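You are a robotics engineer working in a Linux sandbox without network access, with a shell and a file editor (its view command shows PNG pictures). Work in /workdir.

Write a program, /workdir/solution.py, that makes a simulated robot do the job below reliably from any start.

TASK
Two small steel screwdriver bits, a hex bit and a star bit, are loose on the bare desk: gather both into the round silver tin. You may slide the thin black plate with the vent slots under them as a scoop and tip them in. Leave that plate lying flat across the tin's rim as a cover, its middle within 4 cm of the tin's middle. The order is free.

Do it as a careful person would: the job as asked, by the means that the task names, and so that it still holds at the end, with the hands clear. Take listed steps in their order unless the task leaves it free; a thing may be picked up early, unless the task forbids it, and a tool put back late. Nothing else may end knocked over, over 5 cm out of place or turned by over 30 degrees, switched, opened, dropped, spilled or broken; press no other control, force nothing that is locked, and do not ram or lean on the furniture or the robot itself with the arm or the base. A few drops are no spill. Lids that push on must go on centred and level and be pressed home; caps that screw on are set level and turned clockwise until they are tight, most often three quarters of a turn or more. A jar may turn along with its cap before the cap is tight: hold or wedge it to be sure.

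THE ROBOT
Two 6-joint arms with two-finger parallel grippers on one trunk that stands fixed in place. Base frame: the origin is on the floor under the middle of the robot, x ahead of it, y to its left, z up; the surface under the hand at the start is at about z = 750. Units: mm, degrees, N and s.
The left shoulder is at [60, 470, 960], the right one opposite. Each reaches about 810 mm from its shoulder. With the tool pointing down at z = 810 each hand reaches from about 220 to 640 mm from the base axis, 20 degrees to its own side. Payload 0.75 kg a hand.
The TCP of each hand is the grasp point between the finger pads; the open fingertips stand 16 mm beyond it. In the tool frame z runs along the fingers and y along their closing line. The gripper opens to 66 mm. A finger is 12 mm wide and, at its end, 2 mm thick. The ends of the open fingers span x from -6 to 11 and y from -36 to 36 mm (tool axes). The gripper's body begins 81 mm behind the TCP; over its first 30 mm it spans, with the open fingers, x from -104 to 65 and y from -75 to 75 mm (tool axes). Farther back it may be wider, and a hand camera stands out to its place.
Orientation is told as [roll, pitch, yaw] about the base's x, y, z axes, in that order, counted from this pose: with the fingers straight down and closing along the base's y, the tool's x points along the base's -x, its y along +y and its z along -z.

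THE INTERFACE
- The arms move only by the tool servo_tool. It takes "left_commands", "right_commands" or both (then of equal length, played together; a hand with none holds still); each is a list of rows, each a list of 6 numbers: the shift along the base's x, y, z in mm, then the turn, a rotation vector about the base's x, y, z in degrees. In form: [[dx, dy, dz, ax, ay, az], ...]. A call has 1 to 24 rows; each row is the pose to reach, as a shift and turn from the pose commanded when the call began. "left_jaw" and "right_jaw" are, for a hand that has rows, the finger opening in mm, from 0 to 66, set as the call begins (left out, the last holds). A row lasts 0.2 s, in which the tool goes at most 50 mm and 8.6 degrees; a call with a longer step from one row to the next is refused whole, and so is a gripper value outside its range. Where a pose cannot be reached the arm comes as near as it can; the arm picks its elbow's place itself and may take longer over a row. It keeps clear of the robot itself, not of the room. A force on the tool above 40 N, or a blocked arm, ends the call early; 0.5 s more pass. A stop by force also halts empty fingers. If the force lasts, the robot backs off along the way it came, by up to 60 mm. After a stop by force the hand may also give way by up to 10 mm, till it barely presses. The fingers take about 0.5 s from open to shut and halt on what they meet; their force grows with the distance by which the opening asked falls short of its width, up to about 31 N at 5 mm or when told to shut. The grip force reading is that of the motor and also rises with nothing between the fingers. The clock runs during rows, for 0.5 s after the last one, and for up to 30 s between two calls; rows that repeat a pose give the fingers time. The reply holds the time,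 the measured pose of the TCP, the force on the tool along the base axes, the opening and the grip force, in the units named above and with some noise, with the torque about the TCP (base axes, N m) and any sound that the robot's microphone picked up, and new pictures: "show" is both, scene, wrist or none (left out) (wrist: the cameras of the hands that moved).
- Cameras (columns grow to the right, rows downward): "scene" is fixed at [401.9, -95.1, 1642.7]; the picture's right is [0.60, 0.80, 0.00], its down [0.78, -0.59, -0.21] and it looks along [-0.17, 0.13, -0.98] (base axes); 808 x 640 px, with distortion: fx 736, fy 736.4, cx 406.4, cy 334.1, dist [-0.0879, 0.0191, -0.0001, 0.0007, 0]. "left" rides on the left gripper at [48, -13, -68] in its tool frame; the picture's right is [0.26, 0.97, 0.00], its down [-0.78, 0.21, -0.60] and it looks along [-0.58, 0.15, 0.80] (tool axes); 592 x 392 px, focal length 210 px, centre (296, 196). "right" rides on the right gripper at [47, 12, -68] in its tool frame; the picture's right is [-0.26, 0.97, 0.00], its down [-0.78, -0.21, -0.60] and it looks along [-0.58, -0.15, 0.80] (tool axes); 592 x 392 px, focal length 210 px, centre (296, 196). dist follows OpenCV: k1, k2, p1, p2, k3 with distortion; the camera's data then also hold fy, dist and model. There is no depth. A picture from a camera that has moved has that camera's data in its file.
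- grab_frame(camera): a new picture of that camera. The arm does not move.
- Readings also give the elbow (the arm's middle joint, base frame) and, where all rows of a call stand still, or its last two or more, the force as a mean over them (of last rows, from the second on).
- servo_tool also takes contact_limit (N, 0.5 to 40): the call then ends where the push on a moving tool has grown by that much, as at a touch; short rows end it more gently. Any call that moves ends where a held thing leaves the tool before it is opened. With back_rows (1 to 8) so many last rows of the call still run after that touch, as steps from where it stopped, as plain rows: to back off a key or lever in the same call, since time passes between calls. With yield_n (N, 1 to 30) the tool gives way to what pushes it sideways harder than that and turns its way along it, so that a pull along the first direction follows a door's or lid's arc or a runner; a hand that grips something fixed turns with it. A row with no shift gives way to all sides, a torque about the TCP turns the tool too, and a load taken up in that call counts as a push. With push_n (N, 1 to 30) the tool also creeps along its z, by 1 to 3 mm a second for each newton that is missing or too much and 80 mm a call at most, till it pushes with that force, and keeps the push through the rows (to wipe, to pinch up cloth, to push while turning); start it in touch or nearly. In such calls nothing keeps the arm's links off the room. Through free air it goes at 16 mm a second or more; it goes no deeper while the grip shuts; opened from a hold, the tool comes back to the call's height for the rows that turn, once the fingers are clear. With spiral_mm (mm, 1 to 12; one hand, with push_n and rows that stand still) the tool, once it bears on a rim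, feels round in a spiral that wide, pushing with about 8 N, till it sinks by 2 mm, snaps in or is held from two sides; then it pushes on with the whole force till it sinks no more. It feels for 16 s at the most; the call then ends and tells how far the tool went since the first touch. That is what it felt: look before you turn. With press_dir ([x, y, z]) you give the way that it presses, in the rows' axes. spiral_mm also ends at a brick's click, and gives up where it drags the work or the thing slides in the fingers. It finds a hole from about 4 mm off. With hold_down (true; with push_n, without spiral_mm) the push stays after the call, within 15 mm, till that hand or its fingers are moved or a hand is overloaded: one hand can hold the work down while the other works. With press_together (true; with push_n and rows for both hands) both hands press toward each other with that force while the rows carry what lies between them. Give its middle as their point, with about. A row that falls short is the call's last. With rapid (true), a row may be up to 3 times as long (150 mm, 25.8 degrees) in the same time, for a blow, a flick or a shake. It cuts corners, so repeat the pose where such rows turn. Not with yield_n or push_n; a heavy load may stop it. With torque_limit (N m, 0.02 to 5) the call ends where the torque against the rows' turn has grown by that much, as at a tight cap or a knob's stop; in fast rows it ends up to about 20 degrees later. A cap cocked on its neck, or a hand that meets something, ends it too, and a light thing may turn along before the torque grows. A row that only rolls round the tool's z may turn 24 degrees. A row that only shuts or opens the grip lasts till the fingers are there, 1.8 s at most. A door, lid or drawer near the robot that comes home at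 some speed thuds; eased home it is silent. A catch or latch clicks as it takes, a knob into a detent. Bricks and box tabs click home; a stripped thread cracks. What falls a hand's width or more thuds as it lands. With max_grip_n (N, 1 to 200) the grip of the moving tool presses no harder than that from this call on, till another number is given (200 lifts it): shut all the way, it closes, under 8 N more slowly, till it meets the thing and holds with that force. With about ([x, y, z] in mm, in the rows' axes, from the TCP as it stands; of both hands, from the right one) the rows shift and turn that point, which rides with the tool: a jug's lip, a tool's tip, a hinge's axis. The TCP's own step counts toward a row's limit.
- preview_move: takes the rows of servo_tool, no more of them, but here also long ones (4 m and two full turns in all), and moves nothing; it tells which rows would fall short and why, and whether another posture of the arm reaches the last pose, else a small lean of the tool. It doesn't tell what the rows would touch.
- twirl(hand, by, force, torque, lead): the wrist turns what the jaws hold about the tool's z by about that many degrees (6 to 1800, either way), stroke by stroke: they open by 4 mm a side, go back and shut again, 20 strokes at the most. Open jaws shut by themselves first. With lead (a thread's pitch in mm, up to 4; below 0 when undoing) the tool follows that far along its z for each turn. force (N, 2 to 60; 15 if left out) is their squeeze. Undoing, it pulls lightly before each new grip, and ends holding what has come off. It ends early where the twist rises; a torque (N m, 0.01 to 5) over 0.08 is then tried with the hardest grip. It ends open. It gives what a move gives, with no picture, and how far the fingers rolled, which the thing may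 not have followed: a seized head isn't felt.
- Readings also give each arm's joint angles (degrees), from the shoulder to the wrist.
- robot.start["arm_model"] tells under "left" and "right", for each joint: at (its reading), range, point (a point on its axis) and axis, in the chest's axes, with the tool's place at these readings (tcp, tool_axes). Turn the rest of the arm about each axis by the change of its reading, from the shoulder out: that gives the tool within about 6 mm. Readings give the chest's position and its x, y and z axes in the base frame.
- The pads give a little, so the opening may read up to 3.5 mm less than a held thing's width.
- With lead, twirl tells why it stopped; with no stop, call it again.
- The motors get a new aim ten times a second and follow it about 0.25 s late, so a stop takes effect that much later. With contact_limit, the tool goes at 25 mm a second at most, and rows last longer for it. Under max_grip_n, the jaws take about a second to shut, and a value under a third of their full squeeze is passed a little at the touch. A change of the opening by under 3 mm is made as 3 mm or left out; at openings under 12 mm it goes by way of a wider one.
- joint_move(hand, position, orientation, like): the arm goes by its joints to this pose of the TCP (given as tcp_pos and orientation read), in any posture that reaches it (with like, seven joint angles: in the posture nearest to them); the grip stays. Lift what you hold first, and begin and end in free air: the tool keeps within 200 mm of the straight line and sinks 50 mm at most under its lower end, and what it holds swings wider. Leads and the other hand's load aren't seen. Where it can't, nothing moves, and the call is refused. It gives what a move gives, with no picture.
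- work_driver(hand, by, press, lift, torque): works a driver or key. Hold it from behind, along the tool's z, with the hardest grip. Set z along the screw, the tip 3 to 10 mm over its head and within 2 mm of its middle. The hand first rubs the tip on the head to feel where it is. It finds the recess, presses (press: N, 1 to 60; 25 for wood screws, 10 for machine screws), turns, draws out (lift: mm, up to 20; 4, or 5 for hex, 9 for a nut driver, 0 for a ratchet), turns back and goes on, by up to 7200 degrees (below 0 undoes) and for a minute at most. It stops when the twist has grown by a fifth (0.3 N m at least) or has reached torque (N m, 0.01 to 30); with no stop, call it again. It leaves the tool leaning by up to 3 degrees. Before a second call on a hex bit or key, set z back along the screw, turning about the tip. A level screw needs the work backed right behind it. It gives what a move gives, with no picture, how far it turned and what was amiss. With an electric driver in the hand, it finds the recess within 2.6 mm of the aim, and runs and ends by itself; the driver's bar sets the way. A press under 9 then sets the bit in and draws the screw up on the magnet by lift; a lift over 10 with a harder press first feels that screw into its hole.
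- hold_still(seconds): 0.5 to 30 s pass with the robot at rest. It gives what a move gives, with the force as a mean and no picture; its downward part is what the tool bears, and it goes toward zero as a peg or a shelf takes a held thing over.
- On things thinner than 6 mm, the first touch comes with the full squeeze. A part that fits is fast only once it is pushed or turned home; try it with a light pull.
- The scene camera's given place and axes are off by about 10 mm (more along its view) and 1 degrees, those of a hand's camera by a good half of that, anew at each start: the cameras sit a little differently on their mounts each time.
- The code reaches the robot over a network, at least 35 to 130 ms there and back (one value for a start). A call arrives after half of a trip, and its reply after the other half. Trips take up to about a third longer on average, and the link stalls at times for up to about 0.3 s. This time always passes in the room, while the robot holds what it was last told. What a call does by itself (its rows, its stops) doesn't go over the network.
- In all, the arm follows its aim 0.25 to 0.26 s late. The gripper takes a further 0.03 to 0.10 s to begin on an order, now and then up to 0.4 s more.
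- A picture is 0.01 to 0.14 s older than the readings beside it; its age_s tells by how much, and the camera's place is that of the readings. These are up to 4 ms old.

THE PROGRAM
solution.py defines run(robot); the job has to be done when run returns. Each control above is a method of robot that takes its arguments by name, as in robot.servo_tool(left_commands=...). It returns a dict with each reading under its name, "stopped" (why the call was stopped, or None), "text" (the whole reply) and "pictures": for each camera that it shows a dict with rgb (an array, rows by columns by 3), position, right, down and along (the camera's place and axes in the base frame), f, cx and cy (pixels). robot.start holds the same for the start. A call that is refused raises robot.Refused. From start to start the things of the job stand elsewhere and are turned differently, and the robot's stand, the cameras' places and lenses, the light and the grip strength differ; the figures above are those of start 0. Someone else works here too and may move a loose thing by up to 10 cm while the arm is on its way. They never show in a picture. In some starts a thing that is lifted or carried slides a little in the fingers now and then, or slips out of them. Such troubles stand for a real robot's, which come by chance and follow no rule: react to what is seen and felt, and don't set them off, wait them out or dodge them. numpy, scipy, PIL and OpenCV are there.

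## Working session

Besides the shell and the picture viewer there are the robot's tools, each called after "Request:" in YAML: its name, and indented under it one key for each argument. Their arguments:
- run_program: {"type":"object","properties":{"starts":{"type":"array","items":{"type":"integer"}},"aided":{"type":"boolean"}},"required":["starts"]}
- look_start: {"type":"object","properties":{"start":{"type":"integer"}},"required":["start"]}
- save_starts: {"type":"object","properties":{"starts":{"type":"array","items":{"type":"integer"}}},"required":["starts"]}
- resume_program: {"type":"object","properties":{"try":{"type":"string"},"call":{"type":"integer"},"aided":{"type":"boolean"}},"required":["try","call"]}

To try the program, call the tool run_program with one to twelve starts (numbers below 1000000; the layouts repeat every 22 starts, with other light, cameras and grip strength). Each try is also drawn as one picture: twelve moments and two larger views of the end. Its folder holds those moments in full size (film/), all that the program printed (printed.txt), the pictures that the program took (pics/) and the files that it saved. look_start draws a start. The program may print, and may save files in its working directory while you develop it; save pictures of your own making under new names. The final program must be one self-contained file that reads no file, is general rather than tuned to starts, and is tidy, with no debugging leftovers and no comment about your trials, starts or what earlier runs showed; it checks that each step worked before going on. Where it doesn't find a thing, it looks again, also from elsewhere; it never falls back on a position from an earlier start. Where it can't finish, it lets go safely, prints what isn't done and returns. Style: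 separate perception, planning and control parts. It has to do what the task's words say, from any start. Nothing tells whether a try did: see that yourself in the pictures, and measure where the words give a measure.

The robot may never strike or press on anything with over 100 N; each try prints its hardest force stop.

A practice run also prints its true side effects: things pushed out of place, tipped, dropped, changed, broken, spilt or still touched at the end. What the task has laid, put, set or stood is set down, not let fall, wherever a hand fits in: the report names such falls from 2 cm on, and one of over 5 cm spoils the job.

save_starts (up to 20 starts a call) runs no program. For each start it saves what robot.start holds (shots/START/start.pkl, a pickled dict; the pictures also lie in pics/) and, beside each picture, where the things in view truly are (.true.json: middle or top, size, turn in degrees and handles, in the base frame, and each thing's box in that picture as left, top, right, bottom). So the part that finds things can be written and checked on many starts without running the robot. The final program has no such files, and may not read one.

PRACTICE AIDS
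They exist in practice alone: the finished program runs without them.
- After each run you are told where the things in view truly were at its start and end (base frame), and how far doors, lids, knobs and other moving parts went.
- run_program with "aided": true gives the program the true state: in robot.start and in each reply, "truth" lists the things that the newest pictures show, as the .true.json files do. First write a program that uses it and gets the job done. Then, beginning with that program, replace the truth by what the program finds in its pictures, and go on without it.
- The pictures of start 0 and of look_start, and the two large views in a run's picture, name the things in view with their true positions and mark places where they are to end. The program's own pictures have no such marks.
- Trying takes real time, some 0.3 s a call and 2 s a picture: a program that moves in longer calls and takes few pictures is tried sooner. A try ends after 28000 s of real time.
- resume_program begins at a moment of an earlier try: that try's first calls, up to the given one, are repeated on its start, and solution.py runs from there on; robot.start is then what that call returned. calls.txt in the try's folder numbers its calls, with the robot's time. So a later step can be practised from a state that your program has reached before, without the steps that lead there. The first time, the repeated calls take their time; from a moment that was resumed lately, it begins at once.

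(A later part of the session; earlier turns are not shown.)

```bash
cd /workdir; cat > tr.sh <<'E'
#!/bin/bash
# compact trace: tr.sh rundir [from] [to]
awk -v a=${2:-0} -v b=${3:-9999} '/^ *[0-9]+ /{n=$1} n>=a&&n<=b{ if($1=="err"){sub(/^ *err/," e");printf "%s",$0} else printf "\n%s",$0 } END{print ""}' $1/trace.txt | sed -E 's/\[ +/[/g; s/ +/ /g; s/array//g; s/np\.(float|int)(64|32)//g; s/ d\[[^]]*\]//; s/([0-9]\.[0-9]{2})[0-9]+/\1/g'
E
chmod +x tr.sh; ./tr.sh runs/006_start0 0 42
```

```text
 1 l t4 n14 p[229.8 390.7 1027.9] o[-0.4 -0.6 -0.3] Fz5.5 w66.0 g0.1 e [-0.2 0.5 7.9 -0.4 -0.6 -0.3]
 2 r t7 n13 p[228.7 -390.6 1026.6] o[0.7 -0.3 0.1] Fz4.6 w66.0 g0.0 e [-1.1 -0.6 6.6 0.7 -0.3 0.1]
 3 picture scene
 # [(([432.5, 33.7, 752. ]), 0.40), (([463.5, -153.9, 752. ]), 0.35), (([314. , 336.8, 752. ]), 0.18), (([316.3, 324.1, 752. ]), 0.15)] [410. -40. 777.] [368. 112. 751.5]
 4 l t15 n22 p[437.4 38.9 846.4] o[1.3 -4.5 0.5] Fz-1.8 w66.0 g0.1 e [-3.9 5.2 -15.5 1.3 1.5 0.4]
 5 l t16 n3 p[441.8 32.3 822.8] o[-0.3 -6.2 0.3] Fz6.0 w66.0 g0.0 e [0.5 -1.4 0.9 -0.3 -0.2 0.1]
 6 picture left
 # bits [(([-12.3, 8.8, 0. ]), 0, 0.41)]
 # tin (([394.2, -25.6, 777. ]), 0.32) (([396.6, -30.3, 770. ]), (40), (42))
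 # BitGrasp(pitch=4, roll=-14, opening=24, cost=(7.02)) 5.92
 7 l t18 n5 p[426.9 45.6 784.3] o[-13.8 4.5 0.4] Fz-6.0 w24.1 g0.0 e [-3.2 -0.6 -5.6 0.2 0.5 0.3]
 8 l t19 n2 p[429.1 48. 788.6] o[-13.5 4.2 -0.3] Fz-7.9 w24.1 g0.1 e [-1. 1.8 -1.3 0.5 0.2 -0.4]
 9 l t20 n2 p[430.9 46.1 791.5] o[-14. 4. 0.3] Fz-6.9 w24.1 g0.1 e [0.8 -0.1 1.6 0. -0. 0.2]
 10 l t21 n2 p[429.5 46.5 787.8] o[-14.3 4. 0.3] Fz-1.1 w24.1 g0.0 e [-0.6 0.3 -2.1 -0.3 -0. 0.2]
 11 picture left
 # bits [(([-5. , 1.5, 0. ]), 0, 0.37)]
 12 l t22 n2 p[423.9 51.6 775.1] o[-13.8 3.9 0. ] Fz-0.3 w24.1 g0.1 e [-1.2 3.9 -3.8 0.2 -0.1 -0.2]
 13 l t23 n2 p[423.4 47.9 779.6] o[-13.9 4.1 0.1] Fz0.4 w24.1 g0.0 e [-1.7 0.2 0.7 0.1 0.1 -0.1]
 14 l t24 n2 p[425.2 45.8 781.8] o[-14.3 3.8 0. ] Fz1.9 w24.1 g0.0 e [0.1 -1.9 2.9 -0.3 -0.2 -0.1]
 15 l t25 n2 p[425.1 48.6 779.8] o[-14. 4. 0.2] Fz3.2 w24.1 g0.1 e [0. 0.9 0.9 -0. -0. 0.1]
 16 picture left
 # bits [(([-0.8, 0. , 0. ]), -2, 0.35)]
 17 l t26 n2 p[424.4 47.2 779. ] o[-14.1 4.1 -1.8] Fz2.9 w24.1 g0.1 e [-0.1 -0.1 0.7 -0.1 0.1 0. ]
 18 l t27 n2 p[424.3 47.9 776.6] o[-14. 4.1 -2. ] Fz4.6 w24.1 g0.0 e [-0.2 0.6 -0.9 0. 0.1 -0.2]
 19 l t28 n2 p[426.2 47.2 775.8] o[-14.1 3.5 -2. ] Fz5.2 w24.1 g0.1 e [1.7 -0.1 0.7 -0.1 -0.5 -0.2]
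 20 l t29 n2 p[425.1 46.4 775.5] o[-14.2 3.9 -1.5] Fz4.4 w24.1 g0.2 e [0.6 -0.9 1.2 -0.2 -0.1 0.3]
 21 l t30 n2 p[422.2 48.4 772.4] o[-13.7 4.4 -1.7] Fz3.3 w24.1 g0.0 e [-2.3 1.1 -1.6 0.3 0.4 0.1]
 22 l t31 n2 p[423.2 47.2 770.1] o[-14.1 4.1 -2.3] Fz5.0 w24.1 g0.1 e [-1.3 -0.1 -0.8 -0.1 0.1 -0.5]
 23 l t32 n2 p[425.8 47.3 768.6] o[-14. 3.8 -2. ] Fz5.0 w24.1 g0.1 e [1.3 -0. 0. -0. -0.2 -0.2]
 24 l t33 n2 p[425.2 46.4 767.5] o[-14.2 4. -1.8] Fz5.0 w24.1 g0.0 e [0.7 -0.9 0.4 -0.2 0. 0. ]
 25 l t34 n2 p[424.5 47.2 765.9] o[-14.1 4. -1.7] Fz7.4 w23.8 g0.1 e [0. -0.1 -0.1 -0.1 0. 0.1]
 26 l t35 n2 p[424.6 47. 766. ] o[-14.1 4.1 -1.8] Fz7.7 w24.4 g0.7 e [0.1 -0.3 1.6 -0.1 0.1 0. ]
 27 l t36 n2 p[424.6 47. 765.9] o[-14.1 3.7 -1.7] Fz9.8 w24.0 g0.1 e [0.1 -0.3 1.4 -0.1 -0.3 0.1]
 28 picture left
 # desk 747.92 [([9.2, -0.1, 17.1])]
 29 l t37 n4 p[425. 48.5 762.7] o[-13.8 3.6 -2.1] Fz5.1 w0.0 g24.2 
 30 l t39 n5 p[423.6 50.1 793.8] o[-13. 4.4 -1.4] Fz-8.4 w0.0 g23.5 e [-1.4 1.6 -7.2 0.8 0.8 0.6]
 31 l t40 n2 p[424.9 47.5 800.2] o[-13.9 3.7 -1.9] Fz-6.8 w0.0 g24.1 e [-0.1 -1. -0.8 -0.1 0.1 0.2]
 32 picture left
 33 l t42 n6 p[422.7 16.1 808.4] o[-12. -4.3 -19.7] Fz0.7 w0.0 g23.8 e [2.2 -1.4 7.1 -0.7 -0.2 -0.6]
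 34 l t43 n6 p[416.2 -13.6 802.1] o[-7.3 -10.3 -36.9] Fz2.9 w0.0 g24.7 e [0.1 -1. -0.4 -0.5 0.4 -0.1]
 35 l t45 n6 p[413.1 -42.1 802.9] o[-0.3 -15. -55.7] Fz1.4 w0.0 g23.9 e [1.3 0.5 -0.7 -0.2 0.2 -0.2]
 36 picture left
 # tin (([392. , -30. , 774.9]), 0.38) (([392.1, -31.4, 772.9]), (42), (42))
 37 l t46 n3 p[392.4 -32. 797.6] o[0. -14.2 -55.2] Fz-5.1 w0.0 g24.7 e [-1.5 2. -6. 0.7 0.5 0.3]
 38 l t47 n2 p[392.6 -34. 802.6] o[-0.1 -14.9 -55.4] Fz-5.9 w0.0 g24.1 e [-1.3 -0. -1. 0. 0.1 0.1]
 39 picture left
 # tin (([390.1, -31.4, 774.9]), 0.39) (([391.6, -32.4, 773.9]), (49), (51))
 40 l t49 n5 p[393. -34.3 779.9] o[-0.1 -15.1 -55.6] Fz4.6 w0.0 g24.0 e [-0.3 0.7 6.4 -0.1 0. -0.1]
 41 l t50 n2 p[393.2 -35.2 772.4] o[-0.1 -15.4 -55.6] Fz4.8 w0.0 g23.5 e [-0.1 -0.2 -1.1 -0.4 -0.1 -0.1]
 42 picture left
```

```bash
cd /workdir && ls && cat src/a_head.py src/b_per.py
```

```text
__pycache__
build.sh
cams.py
dev
lst.py
mm.py
mont.py
pics
runs
shots
solution.py
src
start0
tr.sh
"""Gather two screwdriver bits into the tin and lay the vented plate on its rim.

The bits are pinched off the desk one by one and set down inside the tin. The plate is pinched
by its long edges, with both fingertips levelled on the desk by the hand camera.

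The arms' readings are some millimetres and degrees off, so all fine work is done in the frame
of the working arm's own readings: its camera is located from the outline of its fingers, and
things are measured with that camera just before they are touched.

Units: mm, degrees, N.
"""
from dataclasses import dataclass
from itertools import product

import cv2
import numpy as np
from scipy.ndimage import map_coordinates
from scipy.optimize import least_squares
from scipy.spatial.transform import Rotation

# ======================================================================================
# The things and the robot
# ======================================================================================

DESK_Z = 750.0
WORK_AREA = (np.array([220.0, -380.0]), np.array([680.0, 420.0]))
BIT_COUNT = 2
BIT_LENGTH, BIT_WIDTH = 28.0, 4.0
PLATE_LENGTH, PLATE_WIDTH, PLATE_THICKNESS = 100.0, 54.0, 1.5
TIN_RADIUS, TIN_HEIGHT = 43.0, 27.0

UP = np.array([0.0, 0.0, 1.0])
TOOL_DOWN = np.diag([-1.0, 1.0, -1.0])
JAW_OPEN = 66.0
# Outline of a finger in tool axes, y counted outward from its gripping face:
# the outer edge on the camera's side, the end, and the edge away from the camera.
FINGER_EDGES = np.array([[[8.2, 2.23, 16.0], [13.06, 12.6, -8.0]],
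                         [[8.2, -0.07, 16.1], [-1.5, -0.13, 14.68]],
                         [[-1.4, -0.01, 14.68], [-21.37, 5.5, -40.0]]])
TIP_CORNERS = np.array([[8.2, 0.0, 16.1], [-1.5, 0.0, 14.7]])


# ======================================================================================
# Geometry
# ======================================================================================

def turn(vector):
    """Rotation matrix of a rotation vector."""
    return Rotation.from_rotvec(np.asarray(vector, float), degrees=True).as_matrix()


def turn_vector(matrix):
    return Rotation.from_matrix(matrix).as_rotvec(degrees=True)


def unit(vector):
    return vector / np.linalg.norm(vector, axis=-1, keepdims=True)


def heading(vector):
    return float(np.degrees(np.arctan2(vector[1], vector[0])))


def angle_between(a, b):
    return float(np.degrees(np.arccos(np.clip(unit(a) @ unit(b), -1.0, 1.0))))


def flat_distance(a, b):
    return float(np.linalg.norm(a[:2] - b[:2]))


def tool_axes(yaw, pitch=0.0, roll=0.0):
    """Axes of a tool that faces along yaw; a negative pitch swings the fingertips forward."""
    return turn([0, 0, yaw]) @ turn([0, pitch, 0]) @ turn([roll, 0, 0]) @ TOOL_DOWN


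@dataclass
class Pose:
    """A place and three axes (the columns of a matrix)."""
    at: np.ndarray
    axes: np.ndarray

    def __matmul__(self, other):
        return Pose(self.to_outer(other.at), self.axes @ other.axes)

    def inverse(self):
        return Pose(-self.at @ self.axes, self.axes.T)

    def to_outer(self, points):
        return self.at + np.asarray(points) @ self.axes.T

    def to_inner(self, points):
        return (np.asarray(points) - self.at) @ self.axes

    def moved(self, shift, rotation=(0, 0, 0)):
        return Pose(self.at + shift, turn(rotation) @ self.axes)

    def step_to(self, other):
        """Shift and rotation vector that lead to the other pose."""
        return np.r_[other.at - self.at, turn_vector(other.axes @ self.axes.T)]


def lying(x, y, z, yaw=0.0):
    return Pose(np.array([x, y, z], float), turn([0, 0, yaw]))


def on_both_fingers(points, opening):
    """Points given for one finger, placed on both (tool axes)."""
    outward = np.asarray(points, float) + [0.0, opening / 2, 0.0]
    return np.concatenate([outward * [1, -1, 1], outward])


# ======================================================================================
# Perception
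# ======================================================================================

def camera_pose(picture):
    axes = np.array([picture["right"], picture["down"], picture["along"]], float).T
    return Pose(np.array(picture["position"], float), Rotation.from_matrix(axes).as_matrix())


class View:
    """A picture with its camera; for a hand camera also with what the fingers hide."""

    def __init__(self, picture, pose=None):
        self.rgb = np.asarray(picture["rgb"], np.float32)
        self.pose = pose or camera_pose(picture)
        self.focal = np.array([picture["f"], picture.get("fy", picture["f"])])
        self.centre = np.array([picture["cx"], picture["cy"]]) - 0.5
        self.distortion = np.asarray(picture.get("dist", np.zeros(5)), float)
        self.open = np.zeros(self.rgb.shape[:2], np.uint8)
        self.open[2:-2, 2:-2] = 1

    def project(self, points):
        local = self.pose.to_inner(points)
        depth = np.maximum(local[..., 2], 1.0)
        x, y = np.clip(local[..., 0] / depth, -9, 9), np.clip(local[..., 1] / depth, -9, 9)
        if self.distortion.any():
            k1, k2, p1, p2, k3 = self.distortion
            r2 = np.minimum(x * x + y * y, 1.0)
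            gain = 1 + r2 * (k1 + r2 * (k2 + r2 * k3))
            x, y = (x * gain + 2 * p1 * x * y + p2 * (r2 + 2 * x * x),
                    y * gain + 2 * p2 * x * y + p1 * (r2 + 2 * y * y))
        return np.stack([x, y], -1) * self.focal + self.centre

    def hide(self, outline, margin=3):
        """Mark the convex hull of some points as hidden."""
        hull = cv2.convexHull(np.round(self.project(outline)).astype(np.int32))
        cv2.fillConvexPoly(self.open, hull, 0)
        cv2.polylines(self.open, [hull], True, 0, 2 * margin)

    def hide_fingers(self, tool, opening):
        body = np.r_[FINGER_EDGES.reshape(-1, 3), [[22, 45, -22], [10, 80, -40], [-45, 8, -62]]]
        for finger in np.split(on_both_fingers(body, opening), 2):
            self.hide(tool.to_outer(finger))

    def shows(self, pixels):
        return sample(self.open, pixels, order=0, mode="constant") > 0


def sample(image, pixels, order=1, mode="nearest"):
    return map_coordinates(image, [pixels[..., 1], pixels[..., 0]], order=order, mode=mode)


def warmth(rgb):
    """High on wood, even in glare or shade; low on the plate, even where it shines."""
    return rgb[..., 0] - 0.5 * rgb[..., 2]


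def yellowness(rgb):
    return (rgb[..., 0] - rgb[..., 2]) / (rgb.sum(-1) + 40.0)


def ramp(value, low, high):
    return np.clip((value - low) / (high - low), 0.0, 1.0)


def find_steps(image, pixels, normals, reach):
    """The strongest rise along each normal: its place and the levels before and after it."""
    offsets = np.arange(-reach - 3, reach + 3.01, 0.5)
    profile = sample(image, pixels[:, None] + normals[:, None] * offsets[:, None])
    peak = np.argmax((profile[:, 4:] - profile[:, :-4])[:, 4:-4], axis=1) + 6
    window = np.take_along_axis(profile, peak[:, None] + np.arange(-6, 7), axis=1)
    low, high = window[:, :2].mean(1), window[:, -2:].mean(1)
    share = np.clip((high[:, None] - window) / np.maximum(high - low, 1e-3)[:, None], -0.2, 1.2)
    place = offsets[peak] + 0.5 * (share.sum(1) - 6.5)
    return pixels + normals * place[:, None], low, high


@dataclass
class Outline:
    """Points on a thing's edges, with the direction along the edge and the one out of it."""
    points: np.ndarray
    along: np.ndarray
    outward: np.ndarray

    def in_view(self, view, pose):
        """The points' pixels and the outward normals of the edges in the picture."""
        pixels, ahead, out = (view.project(pose.to_outer(self.points + step))
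                              for step in (0.0, 0.5 * self.along, 0.5 * self.outward))
        normals = unit((ahead - pixels)[:, ::-1] * [1, -1] + 1e-9)
        return pixels, normals * np.sign(((out - pixels) * normals).sum(1))[:, None]


@dataclass
class Fit:
    pose: Pose
    seen: np.ndarray      # outline points that the picture could show
    matched: np.ndarray   # outline points that lie on an edge in the picture

    @property
    def share(self):
        return self.matched.sum() / max(self.seen.sum(), 1)


def fit_outline(view, image, outline, start, is_edge, reaches, spread, slack=1.0):
    """Move a pose till its outline lies on the edges in the image.

    reaches: how far (pixels) each round looks; spread: how far the pose may stray (6 values);
    slack: the distance (pixels) within which an edge counts as matched.
    """
    change = np.zeros(7)
    spread = np.r_[spread, 1.0]

    def place(change):
        return outline.in_view(view, start.moved(change[:3], change[3:6]))

    for reach in reaches:
        pixels, normals = place(change)
        edges, low, high = find_steps(image, pixels, normals, reach)
        seen = view.shows(pixels)
        good = seen & view.shows(edges) & is_edge(low, high)
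        if good.sum() < 12:
            return None

        def misfit(change):
            pixels, normals = place(change)
            return ((edges - pixels) * normals).sum(1)[good] - change[6]

        scale = max(reach / 5, 0.35 * slack)
        change = least_squares(lambda c: np.r_[misfit(c), scale * c / spread], change,
                               loss="cauchy", f_scale=scale, max_nfev=30).x
    matched = good.copy()
    matched[good] = np.abs(misfit(change)) < slack
    return Fit(start.moved(change[:3], change[3:6]), seen, matched)


# ---- The hand camera's place on the gripper ------------------------------------------

def finger_outline(opening):
    """Outline of both fingers, and the number of the edge that each point lies on."""
    spans = [(0.06, 1.0, 20), (0.2, 0.8, 10), (0.06, 0.9, 24)] * 2
    outwards = [[1, 0, 0], [0, 0, 1], [-1, 0, 0]] * 2
    points, along, outward, edge = [], [], [], []
    for number, (a, b) in enumerate(on_both_fingers(FINGER_EDGES, opening)):
        for share in np.linspace(*spans[number]):
            points.append(a + share * (b - a))
            along.append(unit(b - a))
            outward.append(outwards[number] if number % 3 == 0 else [0, 1 if number < 3 else -1, 0])
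            edge.append(number)
    return Outline(np.array(points), np.array(along), np.array(outward, float)), np.array(edge)


def locate_camera(picture, nominal, opening):
    """The camera's pose in tool axes from the fingers' outline; None if that is unclear."""
    view = View(picture, nominal)
    grey = view.rgb.mean(2)
    outline, edge = finger_outline(opening)
    _, normals = outline.in_view(view, lying(0, 0, 0))
    shifts = np.array(list(product(np.arange(-18, 19, 2.0), np.arange(-14, 15, 2.0),
                                   np.arange(-24, 25, 2.0))))
    pixels = view.project(outline.points + shifts[:, None])
    inside, outside = sample(grey, pixels - 4 * normals), sample(grey, pixels + 4 * normals)
    score = (np.clip(outside - inside, -20, 40) - np.clip(inside - 90, 0, 30)) @ (1.0 + (edge % 3 == 1))
    fit = fit_outline(view, grey, outline, lying(*shifts[np.argmax(score)]),
                      lambda low, high: (high - low > 22) & (low < 100), (8, 4, 2),
                      [20, 20, 20, 1, 1, 1], slack=0.6)
    if fit is None or np.bincount(edge[fit.matched], minlength=6).min() < 6 or fit.share < 0.65:
        return None
    return fit.pose.inverse() @ nominal


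# ---- Top views, in which things have their true size ---------------------------------

class TopView:
    """A picture redrawn on a level plane; rows run along y and columns along x."""

    def __init__(self, view, z, step, near=None, radius=None):
        low, high = WORK_AREA if near is None else (near[:2] - radius, near[:2] + radius)
        self.origin, self.step, self.z = low, step, z
        x, y = np.meshgrid(np.arange(low[0], high[0], step), np.arange(low[1], high[1], step))
        points = np.stack([x, y, np.full_like(x, z)], -1)
        pixels = view.project(points).astype(np.float32)
        rays = points - view.pose.at
        steep = -rays[..., 2] > 0.38 * np.linalg.norm(rays, axis=-1)
        self.rgb = cv2.remap(view.rgb, pixels, None, cv2.INTER_LINEAR)
        self.seen = (view.shows(pixels) & steep).astype(np.float32)

    def point(self, row, column):
        return np.r_[self.origin + self.step * np.array([column, row]), self.z]

    def cells(self, points):
        return (np.asarray(points)[..., :2] - self.origin) / self.step

    def filled(self):
        """The picture with hidden cells filled in from the seen ones near them."""
        near = cv2.blur(self.rgb * self.seen[..., None], (25, 25))
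        near /= cv2.blur(self.seen, (25, 25))[..., None] + 1e-6
        return np.where(self.seen[..., None] > 0, self.rgb, near.clip(0, 255))

    def kernel_grid(self, radius, yaw=0.0):
        """Coordinates along and across a direction, for the cells of a filter kernel."""
        count = int(np.ceil(radius / self.step))
        x, y = np.meshgrid(*[np.arange(-count, count + 1) * self.step] * 2)
        c, s = np.cos(np.radians(yaw)), np.sin(np.radians(yaw))
        return c * x + s * y, c * y - s * x

    def average(self, image, kernel, unseen=None):
        """Mean of an image under a kernel; hidden cells count as the value unseen."""
        kernel = kernel.astype(np.float32) / kernel.sum()
        filled = np.where(self.seen > 0, image - unseen, 0).astype(np.float32)
        return cv2.filter2D(filled, -1, kernel, borderType=cv2.BORDER_CONSTANT) + unseen

    def peaks(self, score, least, apart, count):
        """Rows and columns of the best separate maxima of a score."""
        score, found = score.copy(), []
        while len(found) < count and score.max() > least:
            row, column = np.unravel_index(np.argmax(score), score.shape)
            found.append((row, column))
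            cv2.circle(score, (int(column), int(row)), int(apart / self.step), float(least), -1)
        return found

    def wood(self):
        """How much each cell looks like bare desk, 0 to 1."""
        rgb = cv2.GaussianBlur(self.rgb, (0, 0), 0.7)
        red, green = rgb[..., 0], rgb[..., 1]
        glare = ramp(red, 110, 200)
        return (ramp(yellowness(rgb) + 0.06 * glare, 0.10, 0.16) * ramp(red, 45, 75)
                * ramp(green / (red + 1), 0.55, 0.64))


@dataclass
class Sighting:
    pose: Pose
    score: float


# ---- The bits ------------------------------------------------------------------------

def find_bits(view, desk_z=DESK_Z, near=None, radius=None):
    """Short steel-coloured bars with bare desk all round them, the clearest first."""
    top = TopView(view, desk_z + BIT_WIDTH / 2, 1.0, near, radius)
    ground = cv2.medianBlur(top.filled().astype(np.uint8), 21).astype(np.float32)
    gain = (top.rgb[..., 0] + 1) / (ground[..., 0] + 1)
    steel = (top.rgb[..., 2] - ground[..., 2] * np.minimum(gain, 1.1)) / (ground[..., 0] + 10)
    bare = (ramp(np.abs(yellowness(top.rgb) - yellowness(ground)), 0.10, 0.05)
            * ramp(gain, 0.4, 0.6) * ramp(top.rgb[..., 1] / (top.rgb[..., 0] + 1), 0.55, 0.64)
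            * ramp(yellowness(ground), 0.03, 0.06) * ramp(ground[..., 0], 45, 70))
    steel = np.clip(steel, -0.1, 0.4) * ramp(gain, 0.45, 0.7)
    best, best_yaw = np.zeros(gain.shape, np.float32), np.zeros(gain.shape)
    for yaw in np.arange(0, 180, 10.0):
        along, across = top.kernel_grid(24, yaw)
        core = ramp(np.abs(across), 2.2, 1.0)
        halves = [top.average(steel, core * (np.abs(along - s * 7) < 6.5), 0.0) for s in (-1, 1)]
        bands = [(np.abs(along - s * 20) < 2.5) & (np.abs(across) < 3) for s in (-1, 1)]
        bands += [(np.abs(across - s * 6) < 1.6) & (np.abs(along) < 18) for s in (-1, 1)]
        around = np.min([top.average(bare, band, 0.6) for band in bands], axis=0)
        score = (np.minimum(*halves) + 0.25 * np.maximum(*halves)) * ramp(around, 0.45, 0.85)
        best_yaw[score > best] = yaw
        best = np.maximum(best, score).astype(np.float32)
    found = []
    for row, column in top.peaks(best, 0.06, 8, 12):
        pose = centre_on_bar(top, steel, lying(*top.point(row, column), best_yaw[row, column]))
        if pose is not None and all(flat_distance(pose.at, other.pose.at) > 6 for other in found):
            found.append(Sighting(pose, float(best[row, column])))
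    return found


def centre_on_bar(top, steel, guess):
    """Middle and direction of a bar, with x toward its thick end; None if no bit has its size."""
    along, across = np.meshgrid(np.arange(-22, 22.1, 0.5), np.arange(-4.5, 4.6, 0.5))
    for _ in range(3):
        patch = sample(steel * top.seen, top.cells(guess.to_outer(np.stack([along, across, 0 * along], -1))))
        weight = np.clip(patch - 0.25 * patch.max(), 0, None)
        girth = weight.sum(0)
        solid = np.flatnonzero(girth > 0.12 * girth.max())
        if len(solid) < 20:
            return None
        first, last = along[0, solid[0]], along[0, solid[-1]]
        slope, offset = np.polyfit(along.ravel(), across.ravel(), 1, w=np.sqrt(weight.ravel()))
        middle = (first + last) / 2
        guess = guess @ lying(middle, offset + slope * middle, 0, np.degrees(np.arctan(slope)))
    if not 0.72 < (last - first) / BIT_LENGTH < 1.3:
        return None
    thick_ahead = (weight * (along - middle)).sum() > 0
    return guess if thick_ahead else guess @ lying(0, 0, 0, 180)


# ---- The tin -------------------------------------------------------------------------

def rim_outline():
    angles = np.radians(np.arange(0, 360, 4))
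    outward = np.stack([np.cos(angles), np.sin(angles), 0 * angles], -1)
    return Outline(TIN_RADIUS * outward, np.cross(UP, outward), outward)


def find_tin(view, desk_z=DESK_Z, near=None, radius=None):
    """A pale grey disc with a sharp rim and mostly desk round it; the pose is that of the rim."""
    top = TopView(view, desk_z + TIN_HEIGHT, 2.0, near, radius)
    x, y = top.kernel_grid(TIN_RADIUS + 12)
    ring = np.hypot(x, y) - TIN_RADIUS
    grey = top.rgb.mean(2)
    colourless = ramp(np.abs(yellowness(top.rgb)), 0.16, 0.08)
    rough = np.abs(np.log(grey + 20) - cv2.GaussianBlur(np.log(grey + 20), (0, 0), 2.0))
    sharp = ramp(cv2.dilate(rough, np.ones((3, 3))), 0.04, 0.2)
    score = (ramp(top.average(colourless, ring < -5, 0.85), 0.6, 1.0)
             * ramp(top.average(top.wood(), np.abs(ring - 7) < 4, 0.55), 0.2, 1.0)
             * ramp(top.average(grey, ring < -12, 70.0), 45, 85)
             * ramp(top.average(sharp, np.abs(ring + 1) < 2, 0.5), 0.3, 1.0))
    found = [Sighting(lying(*top.point(row, column)), float(score[row, column]))
             for row, column in top.peaks(score, 0.1, 40, 1)]
    return found[0] if found else None


def fit_rim(view, guess):
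    """The rim's middle in three dimensions, from a close view."""
    scale = view.focal[0] / np.linalg.norm(guess.at - view.pose.at)
    fit = fit_outline(view, cv2.GaussianBlur(yellowness(view.rgb), (0, 0), 0.7), rim_outline(), guess,
                      lambda low, high: (high - low > 0.06) & (low < 0.16),
                      (round(8 * scale) + 2, round(4 * scale) + 2, 3), [20, 20, 10, 1.5, 1.5, 0.01], slack=2.0)
    return fit if fit and fit.matched.sum() >= 22 and fit.share > 0.4 else None


# ---- The plate -----------------------------------------------------------------------

def plate_outline():
    """Outline of the plate's top face (x along it), and the side that each point lies on."""
    half = np.array([PLATE_LENGTH, PLATE_WIDTH, 0.0]) / 2
    points, along, outward, side = [], [], [], []
    for number, out in enumerate(np.array([[0, 1, 0], [0, -1, 0], [1, 0, 0], [-1, 0, 0]], float)):
        direction = np.cross(UP, out)
        span = np.abs(direction) @ half - 5
        for offset in np.arange(-span, span + 0.1, 2.0):
            points.append(out * half + offset * direction)
            along.append(direction)
            outward.append(out)
            side.append(number)
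    return Outline(np.array(points), np.array(along), np.array(outward)), np.array(side)


def find_plate(view, z=DESK_Z, near=None, radius=None):
    """A dark rectangle of the plate's size with desk along its sides."""
    top = TopView(view, z + PLATE_THICKNESS, 2.0, near, radius)
    wood = top.wood()
    dark = ramp(warmth(top.rgb), 115, 75) * ramp(yellowness(top.rgb), 0.22, 0.12)
    a, b = PLATE_LENGTH / 2, PLATE_WIDTH / 2
    best, best_yaw = np.zeros(wood.shape), np.zeros(wood.shape)
    for yaw in range(0, 180, 6):
        along, across = top.kernel_grid(a + 16, yaw)
        inside = top.average(dark, (np.abs(along) < a - 2) & (np.abs(across) < b - 2), 0.6)
        bands = [(np.abs(along) < a) & (np.abs(across - s * (b + 6)) < 4) for s in (-1, 1)]
        bands += [(np.abs(across) < b) & (np.abs(along - s * (a + 6)) < 4) for s in (-1, 1)]
        sides = np.sort([top.average(wood, band, 0.55) for band in bands], axis=0)
        score = ramp(inside, 0.5, 1.0) * (0.3 * sides[0] + 0.7 * sides[1]) * sides[2]
        best_yaw[score > best] = yaw
        best = np.maximum(best, score)
    found = [Sighting(lying(*top.point(row, column), best_yaw[row, column]), float(best[row, column]))
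             for row, column in top.peaks(best.astype(np.float32), 0.15, 40, 1)]
    return found[0] if found else None


def fit_plate(view, guess, error=8.0):
    """The full pose of the plate's top face from a close view; error: how far off the guess may be."""
    outline, side = plate_outline()
    facing = ((guess.to_inner(view.pose.at) - outline.points) * outline.outward).sum(1) > 0
    outline.points[facing, 2] -= PLATE_THICKNESS
    scale = view.focal[0] / np.linalg.norm(guess.at - view.pose.at)
    fit = fit_outline(view, warmth(view.rgb), outline, guess,
                      lambda low, high: (high - low > 12) & (low < 125),
                      (round(error * scale) + 2, round(error * scale / 2) + 2, 3, 2), [30, 30, 30, 15, 15, 15])
    if fit is None:
        return None
    sides = np.bincount(side[fit.matched], minlength=4)
    return fit if (sides >= 7).sum() >= 3 and fit.share > 0.55 else None
```

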